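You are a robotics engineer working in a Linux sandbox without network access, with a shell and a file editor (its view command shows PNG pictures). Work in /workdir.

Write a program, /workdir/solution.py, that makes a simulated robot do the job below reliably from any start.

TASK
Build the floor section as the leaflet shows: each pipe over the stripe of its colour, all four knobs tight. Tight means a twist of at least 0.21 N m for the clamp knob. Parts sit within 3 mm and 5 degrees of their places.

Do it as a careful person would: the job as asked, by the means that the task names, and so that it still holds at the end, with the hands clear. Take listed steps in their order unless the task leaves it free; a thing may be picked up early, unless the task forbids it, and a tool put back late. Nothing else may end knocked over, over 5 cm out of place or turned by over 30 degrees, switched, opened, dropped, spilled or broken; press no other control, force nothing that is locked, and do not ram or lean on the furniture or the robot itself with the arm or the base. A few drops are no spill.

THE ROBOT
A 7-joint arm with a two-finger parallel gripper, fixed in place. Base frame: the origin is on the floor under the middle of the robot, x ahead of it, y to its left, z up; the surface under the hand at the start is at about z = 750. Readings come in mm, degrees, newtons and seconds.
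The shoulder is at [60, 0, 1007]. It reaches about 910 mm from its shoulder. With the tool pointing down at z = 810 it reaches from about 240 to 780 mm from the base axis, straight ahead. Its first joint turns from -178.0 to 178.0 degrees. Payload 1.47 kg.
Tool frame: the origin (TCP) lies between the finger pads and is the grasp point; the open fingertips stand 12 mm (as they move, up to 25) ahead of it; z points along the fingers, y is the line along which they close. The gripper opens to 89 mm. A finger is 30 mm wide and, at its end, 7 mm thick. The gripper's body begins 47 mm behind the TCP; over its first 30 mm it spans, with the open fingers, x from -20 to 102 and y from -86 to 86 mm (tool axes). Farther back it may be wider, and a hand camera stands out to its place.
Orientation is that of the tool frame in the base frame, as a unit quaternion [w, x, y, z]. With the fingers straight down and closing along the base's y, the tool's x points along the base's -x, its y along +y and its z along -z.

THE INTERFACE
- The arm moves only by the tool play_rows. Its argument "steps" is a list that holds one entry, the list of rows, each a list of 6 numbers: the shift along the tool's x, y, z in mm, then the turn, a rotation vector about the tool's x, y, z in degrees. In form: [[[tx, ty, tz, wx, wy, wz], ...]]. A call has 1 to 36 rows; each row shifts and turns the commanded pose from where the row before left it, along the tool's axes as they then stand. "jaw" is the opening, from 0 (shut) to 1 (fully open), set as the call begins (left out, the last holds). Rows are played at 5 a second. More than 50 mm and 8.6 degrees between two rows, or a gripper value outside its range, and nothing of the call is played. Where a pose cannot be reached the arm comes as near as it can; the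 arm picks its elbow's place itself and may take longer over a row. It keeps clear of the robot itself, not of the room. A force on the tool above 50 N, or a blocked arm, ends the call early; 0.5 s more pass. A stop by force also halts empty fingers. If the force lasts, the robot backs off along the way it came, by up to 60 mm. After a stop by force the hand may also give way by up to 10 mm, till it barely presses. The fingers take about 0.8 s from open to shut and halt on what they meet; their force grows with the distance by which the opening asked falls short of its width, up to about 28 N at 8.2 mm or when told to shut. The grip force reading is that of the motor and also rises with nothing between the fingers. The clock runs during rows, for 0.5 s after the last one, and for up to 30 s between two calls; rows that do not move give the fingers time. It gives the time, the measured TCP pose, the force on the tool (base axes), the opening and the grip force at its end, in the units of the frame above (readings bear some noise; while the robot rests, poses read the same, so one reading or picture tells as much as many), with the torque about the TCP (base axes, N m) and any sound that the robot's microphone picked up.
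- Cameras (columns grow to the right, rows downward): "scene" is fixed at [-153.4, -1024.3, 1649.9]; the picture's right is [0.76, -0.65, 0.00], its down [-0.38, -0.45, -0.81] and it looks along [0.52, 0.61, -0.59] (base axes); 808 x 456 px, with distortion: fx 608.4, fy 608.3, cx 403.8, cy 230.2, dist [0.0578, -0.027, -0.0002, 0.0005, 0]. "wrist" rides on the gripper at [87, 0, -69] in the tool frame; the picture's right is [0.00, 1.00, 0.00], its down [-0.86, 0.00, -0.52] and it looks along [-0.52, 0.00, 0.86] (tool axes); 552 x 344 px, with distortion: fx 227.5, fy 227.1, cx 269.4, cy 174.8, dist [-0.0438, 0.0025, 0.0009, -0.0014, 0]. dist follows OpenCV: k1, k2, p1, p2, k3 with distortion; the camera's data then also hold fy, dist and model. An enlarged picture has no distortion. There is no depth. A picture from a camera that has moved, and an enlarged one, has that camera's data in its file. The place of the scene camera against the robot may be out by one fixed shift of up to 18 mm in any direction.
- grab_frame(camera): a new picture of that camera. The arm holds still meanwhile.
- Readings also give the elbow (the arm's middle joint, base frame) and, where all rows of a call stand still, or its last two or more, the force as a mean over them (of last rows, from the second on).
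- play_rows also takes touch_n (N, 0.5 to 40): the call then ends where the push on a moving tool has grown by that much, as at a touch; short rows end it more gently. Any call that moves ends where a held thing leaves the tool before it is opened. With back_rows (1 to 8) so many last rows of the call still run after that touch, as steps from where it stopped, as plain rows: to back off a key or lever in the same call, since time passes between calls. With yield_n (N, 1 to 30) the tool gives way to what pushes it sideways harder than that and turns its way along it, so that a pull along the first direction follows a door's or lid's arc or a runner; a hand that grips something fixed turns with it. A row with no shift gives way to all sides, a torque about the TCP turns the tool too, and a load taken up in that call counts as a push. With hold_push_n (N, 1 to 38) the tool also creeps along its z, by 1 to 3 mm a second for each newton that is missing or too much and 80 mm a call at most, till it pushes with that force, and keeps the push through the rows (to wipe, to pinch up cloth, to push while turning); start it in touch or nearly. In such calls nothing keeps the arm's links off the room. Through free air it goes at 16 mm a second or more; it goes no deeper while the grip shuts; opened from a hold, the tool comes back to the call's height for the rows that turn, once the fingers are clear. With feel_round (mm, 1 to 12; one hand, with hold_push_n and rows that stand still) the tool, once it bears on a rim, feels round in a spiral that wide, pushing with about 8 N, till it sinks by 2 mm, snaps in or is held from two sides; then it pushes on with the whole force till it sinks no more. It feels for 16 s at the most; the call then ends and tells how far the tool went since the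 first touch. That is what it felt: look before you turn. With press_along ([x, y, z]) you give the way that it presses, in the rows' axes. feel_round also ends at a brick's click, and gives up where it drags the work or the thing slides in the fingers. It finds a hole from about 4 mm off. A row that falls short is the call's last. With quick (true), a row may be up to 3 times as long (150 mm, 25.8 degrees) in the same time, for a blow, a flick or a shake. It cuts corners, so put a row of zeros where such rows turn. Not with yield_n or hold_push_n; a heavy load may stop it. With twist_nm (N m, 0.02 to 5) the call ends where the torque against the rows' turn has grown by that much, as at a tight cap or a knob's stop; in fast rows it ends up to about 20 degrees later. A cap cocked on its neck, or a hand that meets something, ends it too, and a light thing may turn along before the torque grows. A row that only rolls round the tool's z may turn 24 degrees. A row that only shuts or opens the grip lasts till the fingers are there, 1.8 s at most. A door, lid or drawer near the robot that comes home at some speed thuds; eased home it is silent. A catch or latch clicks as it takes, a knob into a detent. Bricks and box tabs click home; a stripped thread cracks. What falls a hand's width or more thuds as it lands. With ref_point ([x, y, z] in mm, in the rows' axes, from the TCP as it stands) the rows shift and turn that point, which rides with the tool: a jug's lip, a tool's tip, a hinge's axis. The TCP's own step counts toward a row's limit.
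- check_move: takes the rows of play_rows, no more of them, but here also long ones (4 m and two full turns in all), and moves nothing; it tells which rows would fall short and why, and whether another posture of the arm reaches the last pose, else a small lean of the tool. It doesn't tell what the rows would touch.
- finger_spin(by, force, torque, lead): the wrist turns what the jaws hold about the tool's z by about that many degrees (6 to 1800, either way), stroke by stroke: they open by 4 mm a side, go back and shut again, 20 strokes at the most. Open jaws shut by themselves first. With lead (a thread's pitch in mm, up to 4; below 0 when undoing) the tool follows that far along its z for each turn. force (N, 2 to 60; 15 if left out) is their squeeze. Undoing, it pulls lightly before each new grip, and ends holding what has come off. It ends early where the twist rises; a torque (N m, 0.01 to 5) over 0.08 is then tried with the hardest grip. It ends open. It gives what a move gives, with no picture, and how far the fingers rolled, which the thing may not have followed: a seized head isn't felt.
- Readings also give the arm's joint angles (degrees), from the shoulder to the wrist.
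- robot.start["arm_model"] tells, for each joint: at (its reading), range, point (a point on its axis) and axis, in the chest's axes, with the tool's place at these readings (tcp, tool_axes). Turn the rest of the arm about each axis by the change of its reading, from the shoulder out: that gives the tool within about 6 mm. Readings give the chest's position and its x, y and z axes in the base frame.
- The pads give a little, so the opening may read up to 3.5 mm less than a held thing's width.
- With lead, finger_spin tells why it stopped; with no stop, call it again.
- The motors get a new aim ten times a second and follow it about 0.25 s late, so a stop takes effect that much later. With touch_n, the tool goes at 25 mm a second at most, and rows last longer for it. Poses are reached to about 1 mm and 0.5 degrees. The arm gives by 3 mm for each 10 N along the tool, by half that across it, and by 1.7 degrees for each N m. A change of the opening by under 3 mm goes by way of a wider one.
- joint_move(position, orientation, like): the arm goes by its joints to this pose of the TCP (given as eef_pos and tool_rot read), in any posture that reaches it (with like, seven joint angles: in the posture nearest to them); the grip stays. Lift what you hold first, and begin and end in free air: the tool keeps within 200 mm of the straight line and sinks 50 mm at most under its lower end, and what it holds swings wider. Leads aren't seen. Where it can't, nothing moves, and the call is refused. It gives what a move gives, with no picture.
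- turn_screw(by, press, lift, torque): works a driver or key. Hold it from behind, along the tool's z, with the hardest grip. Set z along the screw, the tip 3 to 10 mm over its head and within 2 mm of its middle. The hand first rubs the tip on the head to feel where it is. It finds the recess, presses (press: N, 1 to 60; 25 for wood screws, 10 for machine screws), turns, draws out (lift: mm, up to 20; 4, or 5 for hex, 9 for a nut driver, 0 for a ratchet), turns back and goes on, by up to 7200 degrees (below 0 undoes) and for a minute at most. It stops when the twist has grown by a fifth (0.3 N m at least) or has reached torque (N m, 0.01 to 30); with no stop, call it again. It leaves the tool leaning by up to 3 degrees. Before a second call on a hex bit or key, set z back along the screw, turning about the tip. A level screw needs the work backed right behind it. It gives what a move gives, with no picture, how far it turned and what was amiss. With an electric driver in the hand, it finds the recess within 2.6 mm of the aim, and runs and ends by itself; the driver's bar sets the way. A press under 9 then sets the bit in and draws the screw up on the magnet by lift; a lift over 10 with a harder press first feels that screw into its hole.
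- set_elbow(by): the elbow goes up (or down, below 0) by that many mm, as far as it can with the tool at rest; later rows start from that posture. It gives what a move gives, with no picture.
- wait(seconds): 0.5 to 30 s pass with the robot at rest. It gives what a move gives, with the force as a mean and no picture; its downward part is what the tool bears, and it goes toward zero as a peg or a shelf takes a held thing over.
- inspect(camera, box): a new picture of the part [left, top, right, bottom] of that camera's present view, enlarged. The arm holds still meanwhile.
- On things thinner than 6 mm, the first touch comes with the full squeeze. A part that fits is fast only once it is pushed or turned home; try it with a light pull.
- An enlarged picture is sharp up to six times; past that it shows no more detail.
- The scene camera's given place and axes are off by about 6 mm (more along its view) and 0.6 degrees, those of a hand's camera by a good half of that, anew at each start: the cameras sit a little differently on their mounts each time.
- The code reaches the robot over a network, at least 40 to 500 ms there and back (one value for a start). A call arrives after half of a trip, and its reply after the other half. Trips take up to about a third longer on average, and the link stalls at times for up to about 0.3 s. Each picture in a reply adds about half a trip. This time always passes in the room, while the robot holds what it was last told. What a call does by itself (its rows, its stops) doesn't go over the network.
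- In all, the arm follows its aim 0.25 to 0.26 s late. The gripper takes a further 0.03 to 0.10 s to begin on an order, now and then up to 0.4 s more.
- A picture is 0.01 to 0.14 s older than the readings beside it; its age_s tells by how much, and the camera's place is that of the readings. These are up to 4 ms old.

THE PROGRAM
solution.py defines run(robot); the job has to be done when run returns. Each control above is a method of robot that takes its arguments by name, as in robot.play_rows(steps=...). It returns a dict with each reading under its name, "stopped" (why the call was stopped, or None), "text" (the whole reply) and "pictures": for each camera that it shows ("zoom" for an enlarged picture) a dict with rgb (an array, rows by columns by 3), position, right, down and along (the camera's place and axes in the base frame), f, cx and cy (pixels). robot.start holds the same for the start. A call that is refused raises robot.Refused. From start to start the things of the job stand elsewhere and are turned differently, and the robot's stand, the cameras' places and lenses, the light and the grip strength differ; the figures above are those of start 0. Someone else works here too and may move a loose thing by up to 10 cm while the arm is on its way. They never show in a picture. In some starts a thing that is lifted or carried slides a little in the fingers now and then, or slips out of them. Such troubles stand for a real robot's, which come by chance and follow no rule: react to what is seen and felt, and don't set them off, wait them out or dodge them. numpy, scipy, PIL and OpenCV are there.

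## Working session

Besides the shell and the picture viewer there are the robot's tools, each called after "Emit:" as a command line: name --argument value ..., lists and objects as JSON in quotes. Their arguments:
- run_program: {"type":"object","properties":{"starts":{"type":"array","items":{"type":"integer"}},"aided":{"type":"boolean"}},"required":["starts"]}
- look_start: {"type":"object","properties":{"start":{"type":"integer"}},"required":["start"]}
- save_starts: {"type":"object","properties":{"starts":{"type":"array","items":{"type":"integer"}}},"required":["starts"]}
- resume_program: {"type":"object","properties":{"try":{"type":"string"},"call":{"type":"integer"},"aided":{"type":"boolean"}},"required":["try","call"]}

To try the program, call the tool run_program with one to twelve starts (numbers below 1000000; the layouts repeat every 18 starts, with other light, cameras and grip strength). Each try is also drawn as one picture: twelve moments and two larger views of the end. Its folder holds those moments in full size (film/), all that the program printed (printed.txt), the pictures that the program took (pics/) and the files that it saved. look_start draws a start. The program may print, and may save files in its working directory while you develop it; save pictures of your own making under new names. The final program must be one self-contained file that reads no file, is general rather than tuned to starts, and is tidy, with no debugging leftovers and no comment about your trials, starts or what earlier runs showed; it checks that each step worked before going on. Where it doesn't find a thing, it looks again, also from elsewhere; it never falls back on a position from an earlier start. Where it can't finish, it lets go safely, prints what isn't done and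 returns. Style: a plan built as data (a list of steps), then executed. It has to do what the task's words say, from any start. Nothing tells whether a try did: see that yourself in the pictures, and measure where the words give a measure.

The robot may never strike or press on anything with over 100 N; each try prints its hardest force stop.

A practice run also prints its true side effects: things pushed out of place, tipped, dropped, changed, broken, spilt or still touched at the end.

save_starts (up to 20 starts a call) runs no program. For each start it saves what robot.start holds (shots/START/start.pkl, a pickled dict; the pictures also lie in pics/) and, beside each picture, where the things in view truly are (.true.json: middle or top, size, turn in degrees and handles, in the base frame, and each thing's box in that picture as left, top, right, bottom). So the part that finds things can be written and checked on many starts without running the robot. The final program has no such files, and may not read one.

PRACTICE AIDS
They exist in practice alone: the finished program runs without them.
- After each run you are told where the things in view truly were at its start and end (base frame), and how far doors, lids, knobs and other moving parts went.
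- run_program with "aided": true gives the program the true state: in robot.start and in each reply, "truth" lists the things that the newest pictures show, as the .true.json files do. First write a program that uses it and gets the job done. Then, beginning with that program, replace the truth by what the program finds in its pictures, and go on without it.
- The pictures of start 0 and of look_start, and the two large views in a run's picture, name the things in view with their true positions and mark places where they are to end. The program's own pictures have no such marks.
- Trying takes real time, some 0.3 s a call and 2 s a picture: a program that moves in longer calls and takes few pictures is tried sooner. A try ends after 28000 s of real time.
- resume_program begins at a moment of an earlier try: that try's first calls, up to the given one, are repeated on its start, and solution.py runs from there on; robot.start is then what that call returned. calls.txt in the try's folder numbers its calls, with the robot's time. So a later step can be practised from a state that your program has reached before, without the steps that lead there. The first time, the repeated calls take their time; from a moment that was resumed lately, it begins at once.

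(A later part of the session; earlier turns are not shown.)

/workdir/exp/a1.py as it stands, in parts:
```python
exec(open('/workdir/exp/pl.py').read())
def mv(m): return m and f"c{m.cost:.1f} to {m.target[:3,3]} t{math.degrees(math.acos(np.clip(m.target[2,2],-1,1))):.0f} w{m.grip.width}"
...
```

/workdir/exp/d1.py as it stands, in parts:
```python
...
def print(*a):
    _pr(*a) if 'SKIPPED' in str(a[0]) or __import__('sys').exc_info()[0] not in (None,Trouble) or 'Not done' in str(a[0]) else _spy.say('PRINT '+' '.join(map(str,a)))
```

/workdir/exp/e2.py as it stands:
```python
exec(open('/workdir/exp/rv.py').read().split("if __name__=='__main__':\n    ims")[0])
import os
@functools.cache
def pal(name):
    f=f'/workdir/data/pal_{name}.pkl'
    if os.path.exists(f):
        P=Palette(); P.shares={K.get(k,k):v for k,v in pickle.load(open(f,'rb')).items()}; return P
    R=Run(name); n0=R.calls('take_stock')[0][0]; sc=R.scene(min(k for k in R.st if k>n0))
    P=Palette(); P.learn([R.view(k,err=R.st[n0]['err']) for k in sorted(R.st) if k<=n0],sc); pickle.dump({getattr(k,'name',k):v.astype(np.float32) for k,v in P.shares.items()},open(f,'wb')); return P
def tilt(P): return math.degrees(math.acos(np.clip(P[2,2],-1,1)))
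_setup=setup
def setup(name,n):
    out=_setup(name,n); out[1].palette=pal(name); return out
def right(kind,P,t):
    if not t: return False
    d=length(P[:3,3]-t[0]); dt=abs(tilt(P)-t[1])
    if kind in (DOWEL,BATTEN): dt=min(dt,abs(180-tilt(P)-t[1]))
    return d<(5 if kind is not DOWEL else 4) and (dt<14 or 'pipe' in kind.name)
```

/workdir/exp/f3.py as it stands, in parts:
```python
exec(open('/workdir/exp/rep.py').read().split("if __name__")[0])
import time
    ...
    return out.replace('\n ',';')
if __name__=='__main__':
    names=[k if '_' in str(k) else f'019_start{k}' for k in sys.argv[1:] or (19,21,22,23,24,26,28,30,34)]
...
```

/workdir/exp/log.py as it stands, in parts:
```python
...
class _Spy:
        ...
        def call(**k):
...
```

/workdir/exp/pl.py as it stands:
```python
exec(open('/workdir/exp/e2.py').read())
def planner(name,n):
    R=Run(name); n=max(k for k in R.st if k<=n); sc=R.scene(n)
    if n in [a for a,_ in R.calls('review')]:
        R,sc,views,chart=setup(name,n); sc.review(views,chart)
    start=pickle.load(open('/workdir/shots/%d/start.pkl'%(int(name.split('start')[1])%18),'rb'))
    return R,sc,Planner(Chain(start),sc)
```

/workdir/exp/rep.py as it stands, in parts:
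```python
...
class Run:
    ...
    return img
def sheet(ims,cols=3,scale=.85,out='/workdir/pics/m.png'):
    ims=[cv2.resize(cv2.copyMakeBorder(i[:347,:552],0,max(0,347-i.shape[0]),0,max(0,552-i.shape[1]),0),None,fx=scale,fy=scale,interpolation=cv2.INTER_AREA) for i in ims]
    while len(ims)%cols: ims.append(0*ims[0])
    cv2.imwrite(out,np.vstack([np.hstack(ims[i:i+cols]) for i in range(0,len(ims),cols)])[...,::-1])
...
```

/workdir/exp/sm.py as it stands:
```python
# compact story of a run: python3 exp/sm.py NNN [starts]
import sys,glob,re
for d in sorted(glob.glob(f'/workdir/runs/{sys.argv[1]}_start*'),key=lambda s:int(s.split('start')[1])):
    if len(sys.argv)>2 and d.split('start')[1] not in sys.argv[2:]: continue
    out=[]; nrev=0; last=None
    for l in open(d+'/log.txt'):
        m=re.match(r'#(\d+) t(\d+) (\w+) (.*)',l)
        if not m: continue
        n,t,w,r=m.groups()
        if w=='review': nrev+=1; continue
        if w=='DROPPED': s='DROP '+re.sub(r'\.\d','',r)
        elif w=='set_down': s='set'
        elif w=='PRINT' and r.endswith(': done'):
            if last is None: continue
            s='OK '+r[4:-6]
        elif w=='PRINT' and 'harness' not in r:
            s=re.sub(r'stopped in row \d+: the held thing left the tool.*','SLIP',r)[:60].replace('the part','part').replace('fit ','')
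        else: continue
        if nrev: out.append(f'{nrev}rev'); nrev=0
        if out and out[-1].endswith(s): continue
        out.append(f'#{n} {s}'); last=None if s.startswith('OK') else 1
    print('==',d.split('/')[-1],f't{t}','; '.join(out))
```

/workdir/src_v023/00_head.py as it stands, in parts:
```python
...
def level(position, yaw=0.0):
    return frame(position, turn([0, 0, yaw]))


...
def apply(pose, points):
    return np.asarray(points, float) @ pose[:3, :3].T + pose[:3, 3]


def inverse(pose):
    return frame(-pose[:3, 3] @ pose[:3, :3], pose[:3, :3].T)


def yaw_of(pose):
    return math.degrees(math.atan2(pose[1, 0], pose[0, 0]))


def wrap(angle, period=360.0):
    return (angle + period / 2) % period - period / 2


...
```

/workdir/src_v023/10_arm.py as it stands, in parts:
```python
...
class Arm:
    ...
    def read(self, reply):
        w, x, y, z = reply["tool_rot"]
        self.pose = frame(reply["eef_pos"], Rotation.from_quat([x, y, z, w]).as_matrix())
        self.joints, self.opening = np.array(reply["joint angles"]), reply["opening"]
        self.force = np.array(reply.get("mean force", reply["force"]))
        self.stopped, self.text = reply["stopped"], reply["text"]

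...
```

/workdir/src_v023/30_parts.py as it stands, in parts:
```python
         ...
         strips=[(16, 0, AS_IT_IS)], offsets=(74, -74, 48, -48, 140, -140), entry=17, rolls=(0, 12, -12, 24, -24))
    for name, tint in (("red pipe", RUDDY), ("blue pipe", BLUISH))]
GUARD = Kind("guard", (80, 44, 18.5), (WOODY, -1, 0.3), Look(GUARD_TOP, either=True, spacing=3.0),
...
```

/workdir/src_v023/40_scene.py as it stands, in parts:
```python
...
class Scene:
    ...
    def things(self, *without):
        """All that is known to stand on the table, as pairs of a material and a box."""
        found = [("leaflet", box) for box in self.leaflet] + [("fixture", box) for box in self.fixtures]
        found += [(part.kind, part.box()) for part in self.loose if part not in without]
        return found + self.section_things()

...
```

```bash
cd /workdir; cat > exp/top.py <<'EOF'
# top views of scenes: python3 exp/top.py RUN:call[:x,y:r] ...
exec(open('/workdir/exp/pl.py').read())
COL={'dowel':(200,120,0),'joist':(190,170,110),'red pipe':(220,0,0),'blue pipe':(0,0,220),'guard':(120,120,120),'batten':(160,90,50),'knob':(0,0,0)}
def top(sc,c,r,size=380,extra=(),title=''):
    img=np.full((size,size,3),255,np.uint8); k=size/(2*r)
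    P=lambda p:np.round(np.c_[size/2-(p[:,1]-c[1])*k,size/2-(p[:,0]-c[0])*k]*16).astype(np.int32)
    def poly(pts,col,fill=False):
        h=cv2.convexHull(P(pts)); (cv2.fillConvexPoly(img,h,col,cv2.LINE_AA,4) if fill else cv2.polylines(img,[h],True,col,1,cv2.LINE_AA,4))
    for m,b in sorted(sc.things(),key=lambda t:t[1].high[2]):
        if isinstance(m,Kind): poly(b.corners,COL[m.name],True); poly(b.corners,(0,0,0))
        else: poly(b.corners,(0,150,0))
    for b in sc.taken: poly(b.corners,(255,0,255))
    for pts,col in extra: poly(pts,col)
    cv2.putText(img,title,(2,12),0,.45,(255,0,0),1)
    return img
def tile(ims,cols=3,out='/workdir/pics/m.png'):
    while len(ims)%cols: ims.append(0*ims[0])
    cv2.imwrite(out,np.vstack([np.hstack(ims[i:i+cols]) for i in range(0,len(ims),cols)])[...,::-1])
if __name__=='__main__':
    ims=[]
    for a in sys.argv[1:]:
        f=a.split(':'); R,sc,pl=planner(f[0].replace('_','_start'),int(f[1]))
        ims.append(top(sc,vec(f[2]) if len(f)>2 else sc.base[:2,3],float(f[3]) if len(f)>3 else 500,title=a))
    tile(ims)
EOF
for s in 23 26 28 30 32 34; do echo == $s; grep -E "review|PRINT|DROPPED" runs/023_start$s/log.txt | awk '/can.t get at/{c++} c<1{a[NR%4]=$0} c==1&&!d{for(i=1;i<=4;i++)print a[(NR+i)%4]; d=1}' | cut -c1-330; done
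```

```text
== 23
#206 t361 PRINT fit dowel 5: done
#216 t382 review 5 views at [603.  266.6] r248 5s GONE [] UNBUILT [] NEW dowel [602.8 266.4 755. ] y-99 t90 0.72 TRUE-est [ 0.2 -0.4  0. ] tilt 90 MISSING []
#228 t405 review 5 views at [602.8 266.4] r165 5s GONE [] UNBUILT [] NEW dowel [603.  266.2 755. ] y-101 t90 0.59 TRUE-est [-0.  -0.2  0. ] tilt 90 MISSING []
#183 t320 review 5 views at [603.4 266.4] r165 6s GONE [] UNBUILT [] NEW dowel [603.  266.6 755. ] y-100 t90 0.75 TRUE-est [ 0.  -0.6  0. ] tilt 90 MISSING []
== 26
#90 t195 review 5 views at [562.4  67.1] r165 7s GONE [] UNBUILT [] NEW dowel [562.6  67.  755. ] y89 t90 0.85 TRUE-est [ 0.4 -0.   0. ] tilt 90 MISSING []
#100 t219 review 5 views at [562.6  67. ] r248 8s GONE [] UNBUILT [] NEW dowel [562.6  67.2 755. ] y-91 t90 0.67 TRUE-est [ 0.4 -0.2  0. ] tilt 90 MISSING []
#110 t244 review 5 views at [562.6  67.2] r165 7s GONE [] UNBUILT [] NEW dowel [562.5  66.9 755. ] y89 t90 0.67 TRUE-est [0.5 0.1 0. ] tilt 90 MISSING []
#80 t170 review 5 views at [607.1 112. ] r248 8s GONE [] UNBUILT [] NEW dowel [562.4  67.1 755. ] y90 t90 0.81 TRUE-est [ 0.6 -0.1  0. ] tilt 90 MISSING []
== 28
#182 t351 review 5 views at [658.5 234.5] r165 17s GONE [('joist', [571.0, 333.0, 782.0])] UNBUILT [] NEW joist [571.  333.7 781.6] y-10 t0 0.79 TRUE-est [ 0.  -0.7 -0.6] tilt 0 | dowel [658.4 234.5 754.9] y-175 t90 0.85 TRUE-est [-0.4  0.5  0.1] tilt 90 MISSING []
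#192 t386 review 5 views at [658.4 234.5] r248 8s GONE [] UNBUILT [] NEW dowel [658.8 234.7 754.9] y6 t90 0.74 TRUE-est [-0.8  0.3  0.1] tilt 90 MISSING []
#204 t415 review 5 views at [658.8 234.7] r165 8s GONE [] UNBUILT [] NEW dowel [658.3 234.5 754.9] y6 t90 0.73 TRUE-est [-0.3  0.5  0.1] tilt 90 MISSING []
#170 t323 review 5 views at [695.6 294.5] r248 8s GONE [] UNBUILT [] NEW dowel [658.5 234.5 754.9] y6 t90 0.80 TRUE-est [-0.5  0.5  0.1] tilt 90 MISSING []
== 30
#212 t400 review 5 views at [458.2 329.6] r165 23s GONE [('joist', [560.0, 363.0, 782.0]), ('joist', [510.0, 288.0, 782.0])] UNBUILT [] NEW joist [559.7 362.3 781.7] y8 t0 0.70 TRUE-est [ 0.3 -0.3 -0.7] tilt 0 | joist [509.4 288.4 781.7] y-0 t0 0.83 TRUE-est [-0.4 -0.4 -0.7] tilt 0 | dowel [457.9 330.7 755. ] y-178 t90 0.67 TRUE
#222 t441 review 5 views at [457.9 330.7] r247 7s GONE [] UNBUILT [] NEW dowel [458.  328.6 755. ] y0 t90 0.64 TRUE-est [0.  1.4 0. ] tilt 90 MISSING []
#232 t465 review 5 views at [458.  328.6] r165 21s GONE [('joist', [560.0, 362.0, 782.0]), ('joist', [510.0, 288.0, 782.0])] UNBUILT [] NEW joist [559.8 362.5 781.7] y8 t0 0.75 TRUE-est [ 0.2 -0.5 -0.7] tilt 0 | joist [509.6 288.7 781.7] y-0 t0 0.79 TRUE-est [-0.6 -0.7 -0.7] tilt 0 | dowel [457.5 329.9 755. ] y-179 t90 0.51 TRUE
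#201 t367 review 5 views at [495.9 370.7] r247 14s GONE [('joist', [592.0, 436.0, 782.0])] UNBUILT [] NEW joist [661.7 483.5 781.7] y4 t0 0.87 TRUE-est [-0.7 -0.5 -0.7] tilt 0 | dowel [458.2 329.6 755. ] y180 t90 0.67 TRUE-est [-0.2  0.4  0. ] tilt 90 MISSING []
== 32
#218 t415 PRINT fit dowel 6: the spot chosen for a new grip is not bare
#228 t436 review 5 views at [487.1 232.1] r248 7s GONE [] UNBUILT [] NEW dowel [487.  232.  754.9] y87 t90 0.82 TRUE-est [ 0.  -0.   0.1] tilt 90 MISSING []
#238 t459 review 5 views at [487. 232.] r165 4s GONE [] UNBUILT [] NEW dowel [486.9 232.5 754.9] y-93 t90 0.74 TRUE-est [ 0.1 -0.5  0.1] tilt 90 MISSING []
#216 t392 review 5 views at [487.2 232.3] r165 15s GONE [('joist', [465.0, 187.0, 782.0])] UNBUILT [] NEW joist [464.8 187.1 781.6] y-179 t0 0.79 TRUE-est [ 0.2 -0.1 -0.6] tilt 0 | dowel [487.1 232.1 754.9] y-93 t90 0.77 TRUE-est [-0.1 -0.1  0.1] tilt 90 MISSING []
== 34
#247 t521 PRINT fit dowel 5: done
#258 t544 review 5 views at [313.9 168.3] r248 7s GONE [] UNBUILT [] NEW dowel [313.8 168.  754.8] y2 t90 0.73 TRUE-est [ 0.2 -0.   0.2] tilt 90 MISSING []
#270 t574 review 5 views at [313.8 168. ] r165 5s GONE [] UNBUILT [] NEW dowel [313.7 168.1 754.8] y-178 t90 0.76 TRUE-est [ 0.3 -0.1  0.2] tilt 90 MISSING []
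#221 t468 review 5 views at [400.4 440. ] r165 4s GONE [] UNBUILT [] NEW dowel [400.4 439.9 754.8] y-174 t90 0.87 TRUE-est [-0.4  0.1  0.2] tilt 90 MISSING []
```

```bash
cd /workdir; export OMP_NUM_THREADS=1; python3 exp/top.py 023_23:217:603,266:300 023_26:91:562,67:300 023_28:183:658,234:300 023_30:213:458,330:300 023_32:219:487,232:300 023_34:248:314,168:300 && echo ok
```

```text
ok
```

View /workdir/pics/m.png

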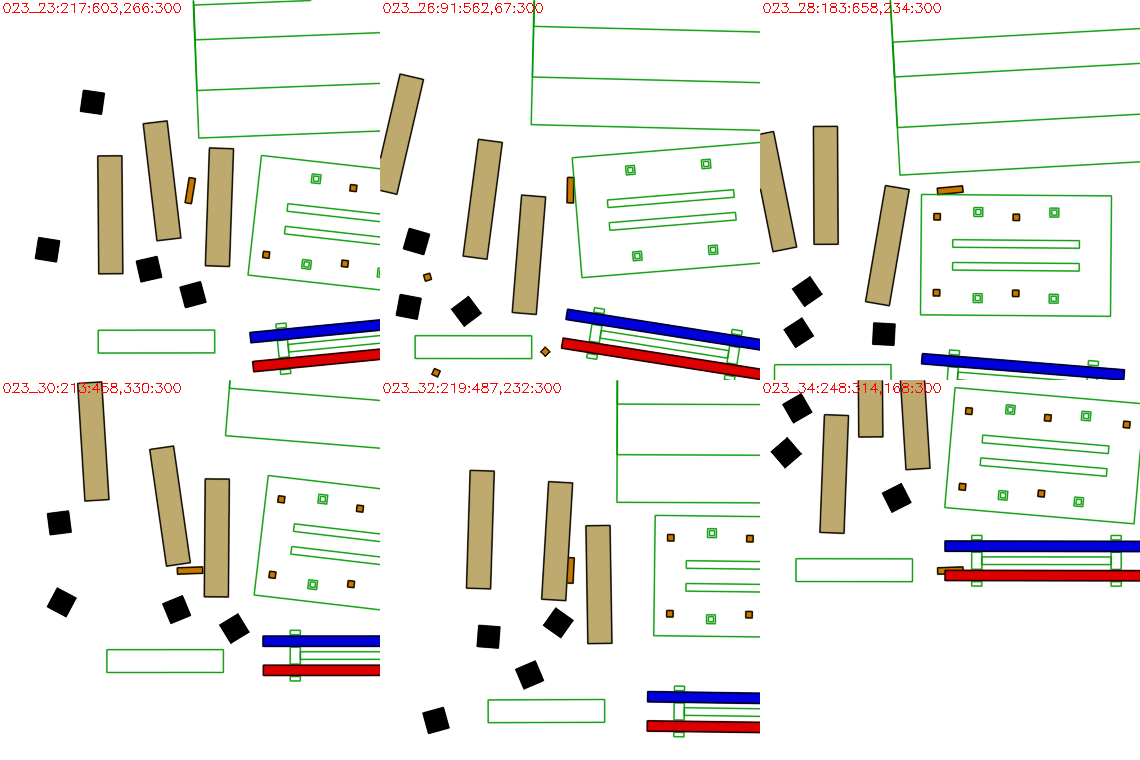

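```bash
cd /workdir; for s in 19 22 20 24; do echo == $s; python3 exp/sm.py 023 $s | cut -c1-1500; grep -E "seat_fit (red|blue)|UNBUILT \['" runs/023_start$s/log.txt | cut -c1-130 | head -24; done
```

```text
== 19
== 023_start19 t2591 #72 DROP dowel from [ 411 -171  912]; 2rev; #122 OK dowel 1; #329 DROP red pipe from [ 436 -121  900]; 1rev; #361 OK red pipe 1; #373 DROP blue pipe from [ 442 -112  900]; 1rev; #404 OK blue pipe 1; #456 DROP guard from [ 278 -507  844]; 1rev; #489 OK guard 3; #514 batten 1: the base is not to be made out; #517 OK batten 1; #530 DROP batten from [ 516 -200  901]; 2rev; #561 set; #631 OK blue pipe 1; #727 DROP knob from [458 -91 902]; 1rev; #759 OK knob 1; #804 set; #828 OK knob 3; #837 set; #881 OK knob 4; 2rev; #902 red pipe 1: the hand can't get at part; 4rev; #971 red pipe 1: no such part is to be seen; 3rev; #1030 red pipe 1: no such part is to be seen; 3rev; #1093 red pipe 1: no such part is to be seen; 4rev; #1161 red pipe 1: no such part is to be seen; 4rev; #1229 red pipe 1: no such part is to be seen; 4rev; #1300 red pipe 1: no such part is to be seen; #1300 SKIPPED red pipe 1; #1301 Not done: blue pipe 1, guard 1, guard 2, gua
#361 t620 seat_fit red pipe 1 views 1 sup 0.98 n 109 d [-0.2 -0.8 -0.3]
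#384 t659 seat_fit red pipe 1 views 5 sup 0.90 n 343 d [-0.3 -0.8 -0.2]
#404 t699 seat_fit blue pipe 1 views 1 sup 0.99 n 110 d [ 0.2 -0.3  0.1]
#541 t940 seat_fit red pipe 1 views 5 sup 0.91 n 111 d [ 1.4 -0.4 -0.1]
#541 t940 seat_fit blue pipe 1 views 5 sup 0.96 n 99 d [ 5.2  0.1 -0.1]
#552 t970 seat_fit red pipe 1 views 5 sup 0.86 n 272 d [ 1.2 -1.1 -0.4]
#552 t970 seat_fit blue pipe 1 views 5 sup 0.88 n 278 d [ 5.1 -0.1 -0.2]
#552 t970 review 5 views at [ 509.5 -194.9] r262 5s GONE [] UNBUILT ['guard 1', 'guard 2', 'blue pipe 1', 'guard 3'] NEW batten [ 
#631 t1110 seat_fit blue pipe 1 views 1 sup 0.98 n 109 d [-1.1  0.3 -0.4]
#739 t1285 seat_fit red pipe 1 views 5 sup 0.81 n 355 d [ 0.7 -0.3 -0.3]
#739 t1285 seat_fit blue pipe 1 views 5 sup 0.91 n 373 d [ 0.1  0.5 -0.3]
#891 t1542 seat_fit red pipe 1 views 5 sup 0.92 n 459 d [ 4.4 -0.3 -0.1]
#891 t1542 seat_fit blue pipe 1 views 5 sup 0.83 n 488 d [ 3.6  0.8 -0.2]
#891 t1542 review 5 views at [ 498.7 -113.7] r247 3s GONE [] UNBUILT ['blue pipe 1', 'guard 3', 'guard 2', 'red pipe 1', 'guard 1'
== 22
== 023_start22 t2164 #137 DROP dowel from [285. 483. 812.]; 2rev; #181 OK dowel 4; #217 set; 1rev; #254 OK dowel 6; 1rev; #313 joist 3: the hand touched something 26 mm above the grip; #336 OK joist 3; #435 DROP guard from [ 421 -336  856]; 1rev; #469 OK guard 3; #638 DROP knob from [309 545 823]; 2rev; #670 set; 1rev; #696 set; 1rev; #723 set; #827 OK knob 4; 2rev; #849 red pipe 1: the hand can't get at part; 3rev; #907 red pipe 1: no such part is to be seen; 3rev; #940 red pipe 1: the hand can't get at part; 3rev; #1000 red pipe 1: no such part is to be seen; 3rev; #1064 red pipe 1: no such part is to be seen; 3rev; #1126 red pipe 1: no such part is to be seen; 3rev; #1186 red pipe 1: no such part is to be seen; 3rev; #1249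 red pipe 1: no such part is to be seen; #1250 SKIPPED red pipe 1; #1251 Not done: blue pipe 1, guard 1, guard 2, gua
#357 t588 seat_fit red pipe 1 views 1 sup 0.98 n 110 d [-0.2  1.1 -0.1]
#376 t614 seat_fit blue pipe 1 views 1 sup 1.00 n 110 d [-0.7  1.  -0. ]
#837 t1364 seat_fit red pipe 1 views 5 sup 0.83 n 478 d [ 2.9 -0.4 -0.6]
#837 t1364 seat_fit blue pipe 1 views 5 sup 0.95 n 461 d [ 3.  -0.5 -0.6]
#837 t1364 review 5 views at [428.2  68.5] r247 3s GONE [] UNBUILT ['blue pipe 1', 'guard 3', 'guard 2', 'red pipe 1', 'guard 1'] 
== 20
== 023_start20 t2277 1rev; #216 joist 1: part is not where it was seen before; #238 OK joist 1; #272 DROP joist from [512  61 923]; 2rev; #312 OK joist 3; #364 DROP guard from [ 463 -402  800]; 1rev; #386 guard 1: SLIP; 1rev; #420 OK guard 1; #477 DROP batten from [ 477 -244  844]; 1rev; #509 OK batten 1; #601 DROP knob from [603 522 823]; 2rev; #631 set; 1rev; #658 set; 1rev; #683 set; 1rev; #709 set; 1rev; #733 set; #760 OK knob 4; 2rev; #780 blue pipe 1: the hand can't get at part; 3rev; #836 blue pipe 1: no such part is to be seen; 3rev; #896 blue pipe 1: no such part is to be seen; 3rev; #959 blue pipe 1: no such part is to be seen; 3rev; #1016 blue pipe 1: no such part is to be seen; 3rev; #1076 blue pipe 1: no such part is to be seen; 3rev; #1139 blue pipe 1: no such part is to be seen; 3rev; #1196 blue pipe 1: no such part is to be seen; #1196 SKIPPED blue pipe 1; #1197 Not done: guard 1, guard 2, guard 3, inspect the
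#333 t580 seat_fit red pipe 1 views 1 sup 0.95 n 110 d [ 0.2  0.1 -0.2]
#354 t610 seat_fit blue pipe 1 views 1 sup 1.00 n 110 d [-1.   0.9  0. ]
#398 t701 seat_fit red pipe 1 views 5 sup 0.89 n 371 d [ 0.3  0.2 -0.2]
#398 t701 seat_fit blue pipe 1 views 5 sup 0.92 n 393 d [-0.7 -0.3 -0.1]
#770 t1438 seat_fit red pipe 1 views 5 sup 0.82 n 475 d [ 1.3 -1.9 -0.5]
#770 t1438 seat_fit blue pipe 1 views 5 sup 0.89 n 479 d [-4.1 -1.4 -0.6]
#770 t1438 review 5 views at [443.9  76.6] r247 3s GONE [] UNBUILT ['guard 1', 'guard 2', 'blue pipe 1', 'guard 3'] NEW blue pipe 
== 24
== 023_start24 t1975 1rev; #255 joist 3: the hand touched something 26 mm above the grip; #276 OK joist 3; #284 red pipe 1: the fingers are empty; 1rev; #317 OK red pipe 1; #406 DROP guard from [474 -82 901]; 2rev; #450 OK guard 3; #584 set; #588 DROP knob from [559 421 845]; 2rev; #620 set; 1rev; #644 set; 1rev; #672 set; 1rev; #698 set; 1rev; #725 set; #872 OK knob 4; 2rev; #892 red pipe 1: the hand can't get at part; 2rev; #925 set; 1rev; #968 red pipe 1: the fingers closed to 0 mm, not to 16; 3rev; #1031 set; 1rev; #1047 red pipe 1: the hand can't get at part; 3rev; #1108 red pipe 1: no such part is to be seen; #1108 SKIPPED red pipe 1; #1109 Not done: blue pipe 1, guard 1, guard 2, gua
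#317 t517 seat_fit red pipe 1 views 1 sup 0.99 n 110 d [0.4 0.4 0.1]
#343 t560 seat_fit blue pipe 1 views 1 sup 1.00 n 110 d [-0.2 -0.3 -0.1]
#418 t678 seat_fit red pipe 1 views 5 sup 0.85 n 371 d [ 0.  -0.8  0.1]
#418 t678 seat_fit blue pipe 1 views 5 sup 0.93 n 355 d [-1.4 -0.4 -0.1]
#429 t700 seat_fit red pipe 1 views 5 sup 0.88 n 245 d [-0.1 -1.   0.1]
#429 t700 seat_fit blue pipe 1 views 5 sup 0.98 n 223 d [-1.5 -0.5 -0.1]
#882 t1517 seat_fit red pipe 1 views 5 sup 0.84 n 474 d [ 2.9 -2.2 -0.7]
#882 t1517 seat_fit blue pipe 1 views 5 sup 0.87 n 480 d [ 2.1 -1.6 -0.8]
#882 t1517 review 5 views at [473.5  47.1] r248 2s GONE [] UNBUILT ['guard 1', 'guard 2', 'red pipe 1', 'guard 3'] NEW red pipe [4
#914 t1584 seat_fit blue pipe 1 views 5 sup 0.94 n 312 d [ 1.3 -0.2 -0.2]
#1022 t1792 seat_fit blue pipe 1 views 15 sup 0.90 n 223 d [-8.8  0.8  0.1]
#1022 t1792 review 15 views at [515.   54.3] r365 7s GONE [] UNBUILT ['blue pipe 1'] NEW red pipe [462.8  52.3 801.7] y-90 t1 0.96
```

```bash
cd /workdir; cat > exp/tr.py <<'EOF'
# true poses relative to the base over time: python3 exp/tr.py RUN name [from]
exec(open('/workdir/exp/rep.py').read().split("if __name__")[0])
R=Run(sys.argv[1].replace('_','_start')); last=None; B=None
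for n in sorted(R.st):
    T=R.st[n]['truth'] or []
    b=[t for t in T if 'base' in t['name']]
    if n<int((sys.argv+[0])[3]) or not b: continue
    if B is None: print(b[0])
    B=level(b[0]['centre'],b[0]['turn'] if 'turn' in b[0] else 0)
    E=R.st[n]['base']; B=level(b[0]['centre'],yaw_of(E)+wrap(yaw_of(B)-yaw_of(E),90))
    row={t['name']:apply(inverse(B),t['centre'])[:2] for t in T if sys.argv[2] in t['name']}
    s=f"base {B[:2,3]} {yaw_of(B):.1f} est-true {(inverse(B)@E)[:2,3]} {yaw_of(E)-yaw_of(B):.1f} "+' '.join(f'{k[:4]} {v}' for k,v in sorted(row.items()))
    key=(B[:2,3].round().tolist(),[(k,v.round(0).tolist()) for k,v in sorted(row.items())])
    if key!=last and row: print(n,s); last=key
EOF
python3 exp/tr.py 023_22 pipe 350 | cut -c1-250 | head -50
```

```text
{'name': 'floor section base', 'centre': [427.0, 64.0, 808.0], 'size': [300.0, 190.0, 117.0], 'yaw': -90.0, 'tilt': 0, 'foot_top_z': [750.0, 867.0]}
356 base [427.  64.] -90.0 est-true [-0.2  0.4] 0.3 blue [   9. -131.] pipe [423. 210.] red  [ -0. -17.]
366 base [427.  64.] -90.0 est-true [ 0.  -0.2] 0.3 blue [ 0. 17.] pipe [423. 210.] red  [ -0. -17.]
367 base [427.  64.] -90.0 est-true [-0.7 -0.1] 0.3 blue [-1. 17.] pipe [423. 210.] red  [  0. -17.]
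375 base [427.  64.] -90.0 est-true [-0.7 -0.1] 0.3 blue [-1. 19.] pipe [423. 210.] red  [  0. -17.]
399 base [427.  64.] -90.0 est-true [-0.2  1.2] 0.6 blue [-1. 19.] pipe [423. 210.] red  [ -0. -16.]
409 base [427.  64.] -90.0 est-true [-0.3  0.4] 0.3 blue [-1. 19.] pipe [ 0. -1.] red  [  0. -16.]
423 base [427.  64.] -90.0 est-true [-0.4  0.4] 0.3 blue [-1. 19.] pipe [0. 0.] red  [  0. -17.]
534 base [427.  64.] -90.0 est-true [0.1 1.3] 0.5 blue [-1. 19.] pipe [0. 0.] red  [ -0. -16.]
582 base [428.  64.] -90.0 est-true [-3.   0.1] 0.3 blue [-1. 19.] pipe [-1.  0.] red  [  0. -17.]
629 base [428.  65.] -90.0 est-true [-2.8  0.2] 0.5 blue [ 0. 19.] pipe [0. 0.] red  [  1. -17.]
829 base [427.  66.] -90.0 est-true [-2.5  1.2] 0.4 blue [ 0. 19.] pipe [0. 0.] red  [  1. -17.]
```

```bash
cd /workdir; sed -i "s/if 'turn' in b\[0\] else 0/if 0 else b[0]['yaw']/" exp/tr.py; grep -E "track_base|seat_fit (batten|guard|joist)|peck|pull|done" runs/023_start22/log.txt | awk -F'[# ]' '$2>470 && $2<830' | cut -c1-120; for s in 19 20 24; do echo == $s; python3 exp/tr.py 023_$s ' pipe' 340 | cut -c1-250 | tail -n +2| head -30; done
```

```text
#478 t774 track_base True [426.88, 64.11, -89.77]
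#485 t782 peck (0, 0) gap 0.5
#490 t788 track_base True [427.05, 64.14, -89.73]
#490 t788 seat_fit batten 1 views 1 sup 0.79 n 163 d [-0.6  0.3 -0. ]
#490 t788 PRINT fit batten 1: done
#499 t806 track_base True [427.14, 64.1, -89.66]
#506 t815 peck (0, 0) gap -0.3
#511 t820 track_base True [427.29, 67.22, -89.62]
#511 t820 seat_fit batten 2 views 1 sup 0.80 n 161 d [ 3.1  0.4 -0.1]
#511 t820 PRINT fit batten 2: done
#521 t839 track_base True [428.26, 63.85, -89.55]
#528 t845 peck (0, 0) gap 8.2
#529 t848 pull -6.7 rose -0.3
#532 t852 PRINT fit knob 1: done
#541 t868 track_base True [428.13, 66.97, -89.69]
#548 t874 peck (0, 0) gap 11.1
#549 t877 pull -0.5 rose 3.6
#555 t884 peck (1.1, 0) gap 11.5
#556 t886 pull -0.5 rose 3.0
#562 t893 peck (-1.1, 0) gap 11.3
#563 t895 pull -0.3 rose 2.8
#569 t902 peck (0, 1.1) gap 11.3
#570 t905 pull -0.1 rose 3.0
#576 t912 peck (0, -1.1) gap 9.8
#577 t914 pull -9.2 rose -0.8
#580 t918 PRINT fit knob 2: done
#589 t935 track_base True [428.22, 67.75, -89.52]
#595 t940 peck (0, 0) gap 11.5
#596 t943 pull -0.3 rose 3.0
#602 t950 peck (1.1, 0) gap 11.3
#603 t952 pull -0.2 rose 3.0
#609 t959 peck (-1.1, 0) gap 11.4
#610 t962 pull -0.2 rose 3.1
#616 t969 peck (0, 1.1) gap 11.5
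#617 t971 pull -0.2 rose 2.7
#623 t978 peck (0, -1.1) gap 11.1
#624 t981 pull -9.5 rose -1.6
#627 t984 PRINT fit knob 3: done
#740 t1231 track_base True [428.58, 68.3, -89.6]
#747 t1238 peck (0, 0) gap 11.5
#748 t1241 pull -0.3 rose 2.9
#754 t1248 peck (1.1, 0) gap 11.3
#755 t1250 pull -0.1 rose 3.1
#761 t1257 peck (-1.1, 0) gap 11.5
#762 t1259 pull -0.1 rose 3.1
#767 t1265 peck (0, 1.1) gap 11.3
#768 t1268 pull 0.2 rose 3.0
#774 t1275 peck (0, -1.1) gap 11.6
#775 t1277 pull 0.0 rose 2.5
#781 t1284 peck (2.2, 0) gap 11.3
#782 t1287 pull -0.1 rose 3.1
#787 t1293 peck (-2.2, 0) gap 11.4
#788 t1295 pull -0.4 rose 3.1
#792 t1300 track_base True [428.25, 68.53, -89.59]
#797 t1306 peck (0, 0) gap 11.6
#798 t1308 pull 0.0 rose 2.4
#802 t1314 peck (1.1, 0) gap 11.5
#803 t1316 pull 0.1 rose 3.2
#809 t1323 peck (-1.1, 0) gap 11.4
#810 t1325 pull -0.1 rose 3.2
#816 t1332 peck (0, 1.1) gap 11.7
#817 t1335 pull -0.1 rose 2.9
#823 t1342 peck (0, -1.1) gap 9.2
#824 t1344 pull -9.6 rose -0.1
#827 t1348 PRINT fit knob 4: done
== 19
340 base [ 499. -110.] 90.0 est-true [1.5 0. ] 0.2 blue [ 15. 203.] red  [-12.  50.]
349 base [ 499. -110.] 90.0 est-true [ 1.1 -0.1] 0.2 blue [ 15. 203.] red  [  2. -18.]
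350 base [ 499. -110.] 90.0 est-true [-0.2  0.4] 0.1 blue [ 15. 203.] red  [  3. -18.]
360 base [ 499. -110.] 90.0 est-true [-0.2  0.4] 0.1 blue [ 15. 203.] red  [  1. -18.]
376 base [ 499. -110.] 90.0 est-true [ 1.2 -0.2] 0.2 blue [-2. 28.] red  [  1. -18.]
394 base [ 499. -110.] 90.0 est-true [ 1.  -0.1] 0.1 blue [ 1. 18.] red  [  1. -18.]
426 base [ 499. -110.] 90.0 est-true [0.  0.1] 0.2 blue [ 4. 18.] red  [  1. -18.]
445 base [ 499. -110.] 90.0 est-true [0.8 0. ] 0.2 blue [ 6. 19.] red  [  2. -18.]
583 base [ 499. -110.] 90.0 est-true [0.9 0.6] 0.3 blue [ 6. 19.] red  [ -4. -18.]
597 base [ 499. -110.] 90.0 est-true [0.9 0.6] 0.3 blue [ 9. 19.] red  [ -1. -18.]
611 base [ 499. -110.] 90.0 est-true [0.9 0.6] 0.3 blue [ 9. 19.] red  [  1. -18.]
618 base [ 499. -110.] 90.0 est-true [0.9 0.6] 0.3 blue [ 0. 18.] red  [  1. -18.]
630 base [ 499. -110.] 90.0 est-true [0.  0.2] 0.1 blue [ 0. 19.] red  [  1. -18.]
650 base [ 499. -110.] 90.0 est-true [ 0.4 -0.1] 0.2 blue [ 0. 18.] red  [  1. -18.]
693 base [ 499. -110.] 90.0 est-true [ 1.3 -0.2] 0.2 blue [ 0. 18.] red  [  1. -19.]
761 base [ 499. -110.] 90.0 est-true [-0.1 -0.4] 0.1 blue [ 0. 19.] red  [  1. -18.]
796 base [ 498. -110.] 90.0 est-true [-0.8 -1.3] 0.1 blue [ 0. 18.] red  [  1. -19.]
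== 20
342 base [444.  74.] -83.0 est-true [ 1. -1.] -0.1 blue [ 1.1 17. ] red  [  0.8 -18.2]
343 base [444.  74.] -83.0 est-true [ 0.5 -0.4] -0.1 blue [ 1. 16.] red  [  0.8 -18.2]
353 base [444.  74.] -83.0 est-true [ 0.5 -0.4] -0.1 blue [ 0.2 18.1] red  [  0.8 -18.2]
390 base [444.  74.] -83.0 est-true [ 0.6 -1.1] -0.2 blue [ 0.1 17.1] red  [  0.8 -18.2]
407 base [444.  74.] -83.0 est-true [ 0.6 -0.7] -0.1 blue [-6.7 19. ] red  [  0.8 -18.2]
419 base [444.  74.] -83.0 est-true [ 0.1 -0.4] -0.2 blue [-5.7 18.8] red  [  0.8 -18.2]
443 base [444.  74.] -83.0 est-true [ 0.4 -0.7] -0.2 blue [-6.9 18. ] red  [ -0.3 -19.1]
465 base [444.  74.] -83.0 est-true [ 1.  -0.6] -0.1 blue [-5.9 17.8] red  [ -0.3 -19.1]
553 base [444.  74.] -83.0 est-true [1.5 0.1] -0.1 blue [-5.9 17.8] red  [ -0.2 -18.1]
570 base [444.  73.] -83.0 est-true [0.8 0.1] -0.3 blue [-6.9 18. ] red  [ -1.2 -18. ]
591 base [444.  74.] -84.0 est-true [-1.5  0.3] 0.6 blue [-7.2 17.8] red  [ -1. -19.]
762 base [442.  75.] -84.0 est-true [-1.4  2. ] 0.4 blue [-6.1 18.7] red  [  0.1 -18.1]
== 24
342 base [473.  42.] -89.0 est-true [-0.4  0.1] -0.3 blue [-0.7 18. ] red  [  0.7 -17. ]
368 base [473.  42.] -89.0 est-true [-1.   0.2] -0.3 blue [-0.7 18. ] red  [  0.7 -18. ]
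394 base [473.  42.] -89.0 est-true [-0.3  0.2] -0.3 blue [-0.7 18. ] red  [  0.7 -19. ]
409 base [473.  42.] -89.0 est-true [-0.3  0.1] -0.3 blue [-1.7 18. ] red  [ -0.3 -19. ]
513 base [474.  42.] -89.0 est-true [ 0.2 -0.2] -0.3 blue [-1.7 17. ] red  [ -0.3 -19. ]
576 base [473.  43.] -90.0 est-true [-2.4  1. ] 0.7 blue [-1. 18.] red  [  0. -19.]
874 base [472.  44.] -90.0 est-true [-3.1  1.5] 0.6 blue [-1. 18.] red  [  0. -19.]
932 base [472.  44.] -90.0 est-true [-2.5  0.2] 0.0 blue [-7. 18.] red  [  0. -19.]
947 base [472.  44.] -90.0 est-true [-2.5  0.2] 0.0 blue [-9. 19.] red  [  0. -19.]
1038 base [472.  44.] -90.0 est-true [-0.2 -0.1] -0.3 blue [-9. 18.] red  [  5. -19.]
```

```bash
cd /workdir; cat src/20_vision.py
```

```text
# ----------------------------------------------------------------------------- seeing

# Tints: weights on log red, green and blue, by which a part stands out from what is behind it.
LIGHT = np.array([0.4, 0.4, 0.2])
PALE = np.array([1.0, 0.0, 0.0])
GREEN = np.array([0.0, 1.0, 0.0])
WOODY = np.array([1.0, 0.0, -1.0])
RUDDY = np.array([1.0, -1.0, 0.0]) * 1.5
BLUISH = -WOODY
GAMMA = 2.0
FAINT = 0.05  # the least step in tint that counts as an edge


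def sample(image, spots):
    """The image at the spots (..., n, 2); NaN outside it."""
    grid = spots.reshape(-1, spots.shape[-2], 2).astype(np.float32)
    parts = [cv2.remap(image, grid[i:i + 30000], None, cv2.INTER_LINEAR, borderValue=(np.nan,) * 4)
             for i in range(0, len(grid), 30000)]
    return np.concatenate(parts).reshape(spots.shape[:-1] + image.shape[2:])


def camera_axes(picture):
    return Rotation.from_matrix(np.c_[picture["right"], picture["down"], picture["along"]]).as_matrix()


class View:
    """An undistorted picture, with the place of its camera."""

    def __init__(self, picture, mount_error):
        self.given = frame(picture["position"], camera_axes(picture))
        self.focal, self.centre = picture["f"], np.array([picture["cx"], picture["cy"]])
        self.image = cv2.GaussianBlur((picture["rgb"].astype(np.float32) + 12) ** GAMMA, (0, 0), 0.6)
        self.correct(mount_error)

    def correct(self, mount_error):
        self.camera = self.given @ frame(mount_error[:3], turn(mount_error[3:]))
        self.eye = self.camera[:3, 3]

    def project(self, points):
        seen = (points - self.eye) @ self.camera[:3, :3]
        return seen[..., :2] / np.maximum(seen[..., 2:], 1.0) * self.focal + self.centre

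    def rays(self, spots):
        flat = (np.asarray(spots, float) - self.centre) / self.focal
        return unit(np.concatenate([flat, np.ones_like(flat[..., :1])], axis=-1) @ self.camera[:3, :3].T)

    def ground(self, spots, z):
        """Where the rays through the spots meet the level z."""
        rays = self.rays(spots)
        return self.eye + rays * (z - self.eye[2]) / np.minimum(rays[..., 2:], -0.05)

    def tinted(self, tint):
        return np.log(self.image) @ (tint / GAMMA).astype(np.float32)

    def segments(self):
        """The two ends of each straight edge."""
        detector, found = cv2.createLineSegmentDetector(quant=1.2), [np.zeros((0, 2, 2))]
        for tint in (LIGHT, WOODY):
            image = self.tinted(tint)
            ends = detector.detect(np.nan_to_num((image - np.nanmedian(image)) * 100 + 150).clip(0, 255).astype(np.uint8))[0]
            found += [] if ends is None else [ends.reshape(-1, 2, 2)]
        ends = np.concatenate(found)
        return ends[np.linalg.norm(ends[:, 1] - ends[:, 0], axis=1) > 13]

    def scale(self, point):
        """Pixels for each mm at that point."""
        return self.focal / max((point - self.eye) @ self.camera[:3, 2], 1.0)

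    def colour(self, points):
        """The log colour at the points."""
        return np.log(sample(self.image, self.project(np.atleast_2d(points)))) / GAMMA

    def brightness(self):
        return np.nanpercentile(self.tinted(LIGHT)[::4, ::4], 70)

    def shows(self, point):
        return bool(np.isfinite(self.colour(point)).all())

    def blank(self, points):
        """Ignores what lies behind the convex body with these corners."""
        mask = np.zeros(self.image.shape[:2], np.uint8)
        cv2.fillConvexPoly(mask, cv2.convexHull(np.round(self.project(points)).astype(np.int32)), 1)
        self.image[mask > 0] = np.nan


@dataclass
class Line:
    """A path on a face of a part, which is the stronger in `tint` on the path's left.

    Where the side face beyond the path is in view, it is the stronger in `crease`.
    """
    path: np.ndarray
    tint: np.ndarray = field(default_factory=LIGHT.copy)
    crease: np.ndarray = field(default_factory=LIGHT.copy)
    normal: np.ndarray = field(default_factory=UP.copy)

    def placed(self, pose):
        return Line(apply(pose, self.path), self.tint, self.crease, pose[:3, :3] @ self.normal)

    def marks(self, spacing):
        for a, b in zip(self.path, self.path[1:]):
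            count = max(1, round(length(b - a) / spacing))
            for share in (np.arange(count) + 0.5) / count:
                yield a + (b - a) * share, unit(b - a), self.normal, self.tint, self.crease


class Look:
    """How a thing shows in pictures: lines, and the silhouette of convex bodies. With `either`, any step counts."""

    def __init__(self, lines=(), bodies=(), tint=LIGHT, either=False, spacing=4.0):
        self.lines, self.bodies, self.tint, self.either, self.spacing = list(lines), bodies, tint, either, spacing
        self.marks = np.reshape([mark for line in lines for mark in line.marks(spacing)], (-1, 5, 3)).transpose(1, 0, 2)
        self.outward = np.cross(self.marks[1], self.marks[2])

    def anywhere(self):
        """The same look, for a part in front of things of any colour."""
        look = copy.copy(self)
        look.either = True
        return look

    def edges(self, view, pose):
        """Edge points in the part's axes, their outward normals in the picture, and their tints."""
        points, ways, faces, tints, creases = self.marks
        toward = unit(apply(inverse(pose), view.eye) - points)
        facing = (toward * faces).sum(axis=1)
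        tints = np.where(((toward * self.outward).sum(axis=1) > 0.12 * facing)[:, None], creases, tints)
        along = unit(view.project(apply(pose, points + ways)) - view.project(apply(pose, points)))
        found = [(points[facing > 0.2], (along[:, ::-1] * [-1, 1])[facing > 0.2], tints[facing > 0.2])]
        outlines = [self.outline(view, pose, body) for body in self.bodies]
        for points, normals, spots in outlines:
            free = np.ones(len(points), bool)
            for _, other_normals, other_spots in outlines:
                if other_spots is not spots:
                    free &= (spots @ other_normals.T - (other_spots * other_normals).sum(axis=1)).max(axis=1) > 0.5
            found.append((points[free], normals[free], np.tile(self.tint, (free.sum(), 1))))
        return [np.concatenate(column) for column in zip(*found)]

    def outline(self, view, pose, body):
        """Points round the silhouette of a convex body, with their normals and their spots in the picture."""
        spots = view.project(apply(pose, body))
        order = cv2.convexHull(spots.astype(np.float32), returnPoints=False).ravel()
        sides = np.roll(spots[order], -1, axis=0) - spots[order]
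        lengths = np.linalg.norm(sides, axis=1) / view.scale(pose[:3, 3])
        count = int(np.clip(lengths.sum() / self.spacing, 24, 160))
        reach = np.r_[0, np.cumsum(np.minimum(lengths, 0.14 * lengths.sum()))]  # so that the ends of a long thing count too
        at = np.interp((np.arange(count) + 0.5) / count * reach[-1], reach, np.arange(len(reach)))
        side, share = at.astype(int), (at % 1)[:, None]
        points = body[order[side]] * (1 - share) + body[np.roll(order, -1)[side]] * share
        return points, unit(sides[side])[:, ::-1] * [1, -1], view.project(apply(pose, points))

    def visible(self, view, pose, screens):
        points, normals, tints = self.edges(view, pose)
        keep = ~hidden(view.eye, apply(pose, points), screens)
        return points[keep], normals[keep], tints[keep]

    def contrast(self, view, spots, normals, tints, width, profile=False):
        """The relative step in tint across each edge; along a profile, one brightness serves for all."""
        inner, outer = sample(view.image, spots - normals * width), sample(view.image, spots + normals * width)
        mean = (inner + outer) / 2
        step = (inner - outer) / (mean.mean(axis=0) if profile else mean) / GAMMA
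        return np.sqrt((step ** 2).mean(axis=-1)) if self.either else (step * tints).sum(axis=-1)


def nudged(pose, twist, axes=np.eye(3), pivot=None):
    """The pose shifted along the given axes, and turned about the pivot or else about its own middle."""
    pivot = pose[:3, 3] if pivot is None else pivot
    return frame(pivot + axes @ twist[:3], turn(axes @ twist[3:])) @ shifted(pose, -pivot)


def sweep(views, look, pose, twists, width, axes=np.eye(3), screens=()):
    """How well the edges of the part fit at each of the twists of the pose, `width` mm being forgiven."""
    rotations = turns(twists[:, 3:] @ axes.T) @ pose[:3, :3]
    places = pose[:3, 3] + twists[:, :3] @ axes.T
    total, count = np.zeros(len(twists)), np.zeros(len(twists))
    for view in views:
        points, normals, tints = look.visible(view, pose, screens)
        if len(points):
            spots = view.project(points @ rotations.transpose(0, 2, 1) + places[:, None])
            step = look.contrast(view, spots, normals, tints, max(1.2, width * view.scale(pose[:3, 3])))
            total += np.nansum(step / (np.abs(step) + 3 * FAINT), axis=1)
            count += np.isfinite(step).sum(axis=1)
    return total / np.maximum(count, max(0.6 * count.max(), 1))


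def lattice(spans, steps):
    """All twists within the spans, so many steps apart."""
    ranges = [np.arange(-round(span / step), round(span / step) + 1) * step for span, step in zip(spans, steps)]
    return np.stack(np.meshgrid(*ranges, indexing="ij"), axis=-1).reshape(-1, 6).astype(float)


def trace(view, look, pose, reach, screens=()):
    """Finds the part's edges within `reach` mm of where they are expected.

    Gives the points, their normals, the spots found and whether each edge was there at all.
    """
    points, normals, tints = look.visible(view, pose, screens)
    if not len(points):
        return points, normals, normals, np.zeros(0, bool)
    scale = view.scale(pose[:3, 3])
    reach, width = max(reach * scale, 2.0), max(1.0, 0.35 * scale)
    offsets = np.linspace(-reach, reach, 2 * min(math.ceil(2 * reach), 30) + 1)
    spots = view.project(apply(pose, points))
    step = look.contrast(view, spots + normals * offsets[:, None, None], normals, tints, width, True).T
    seen = np.isfinite(step).all(axis=1)
    step = np.nan_to_num(step)
    best = (step * (1 - 0.4 * (offsets / reach) ** 2)).argmax(axis=1)
    height = step[np.arange(len(step)), best]
    weight = np.maximum(step - 0.7 * height[:, None], 0) * (np.abs(offsets - offsets[best, None]) <= width + 0.6)
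    offset = weight @ offsets / np.maximum(weight.sum(axis=1), 1e-9)
    sharp = (height > FAINT) & (np.minimum(step[:, 0], step[:, -1]) < 0.7 * height)
    sharp &= (best > 0) & (best < len(offsets) - 1)
    return points[seen], normals[seen], (spots + normals * offset[:, None])[seen], sharp[seen]


def misfit(view, pose, traced):
    points, normals, spots, sharp = traced
    return ((view.project(apply(pose, points)) - spots) * normals).sum(axis=1)[sharp]


@dataclass
class Fit:
    pose: np.ndarray
    support: float  # the share of the edges in view that were found in their places
    count: int      # how many edge points were in view
    fill: float = 0.0  # how far the colours within those edges bear it out, from -1 to 1

    def merit(self):
        return (self.support - 0.5) * self.count

    def score(self):
        return (self.support + self.fill / 2) * self.count / (self.count + 4)

    def rank(self):
        """The score, with a bonus for lying flat."""
        return self.score() + 0.1 * (np.abs(self.pose[2, :3]).max() > 0.99999)


def settle(views, look, pose, freedom, reach=2.0, axes=np.eye(3), screens=(), pivot=None):
    """Fits the pose to the edges. `freedom` tells how far it is free along and about each axis."""
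    if not views:
        return Fit(pose, 0.0, 0)
    freedom = np.asarray(freedom, float)
    free = np.flatnonzero(freedom)
    basis, first, amounts = np.diag(freedom)[:, free], pose, np.zeros(len(free))
    scales = [view.scale(pose[:3, 3]) for view in views]
    slack = [max(0.35, 0.6 / scale) * scale for scale in scales]

    def errors(trial, traces):
        moved = nudged(first, basis @ trial, axes, pivot)
        return np.concatenate([misfit(view, moved, traced) / give for view, traced, give in zip(views, traces, slack)])

    for near in (reach, (reach + 1) / 2, 1.0):
        traces = [trace(view, look, pose, near, screens) for view in views]
        for _ in range(4):
            now = errors(amounts, traces)
            slope = np.stack([(errors(amounts + 0.01 * e, traces) - now) / 0.01 for e in np.eye(len(free))], axis=1)
            weighted = slope.T / (1 + (now / near) ** 2) ** 2
            amounts -= np.linalg.solve(weighted @ slope + 4 * np.eye(len(free)), weighted @ now + 4 * amounts)
        pose = nudged(first, basis @ amounts, axes, pivot)
    count = sum(len(traced[0]) for traced in traces)
    return Fit(pose, float((np.abs(errors(amounts, traces)) < 1.8).sum() / max(count, 1)), count)


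def locate(views, look, pose, spans, steps, axes=np.eye(3), screens=(), freedom=None):
    """Searches round the pose, then fits the best place."""
    twists = lattice(spans, steps)
    width = max(step for span, step in zip(spans[:3], steps) if span) * 0.7
    scores = [sweep(views, look, pose, some, width, axes, screens) for some in np.array_split(twists, len(twists) // 4000 + 1)]
    best = twists[np.concatenate(scores).argmax()]
    return settle(views, look, nudged(pose, best, axes), spans if freedom is None else freedom,
                  max(1.5, 1.5 * width), axes, screens)
```

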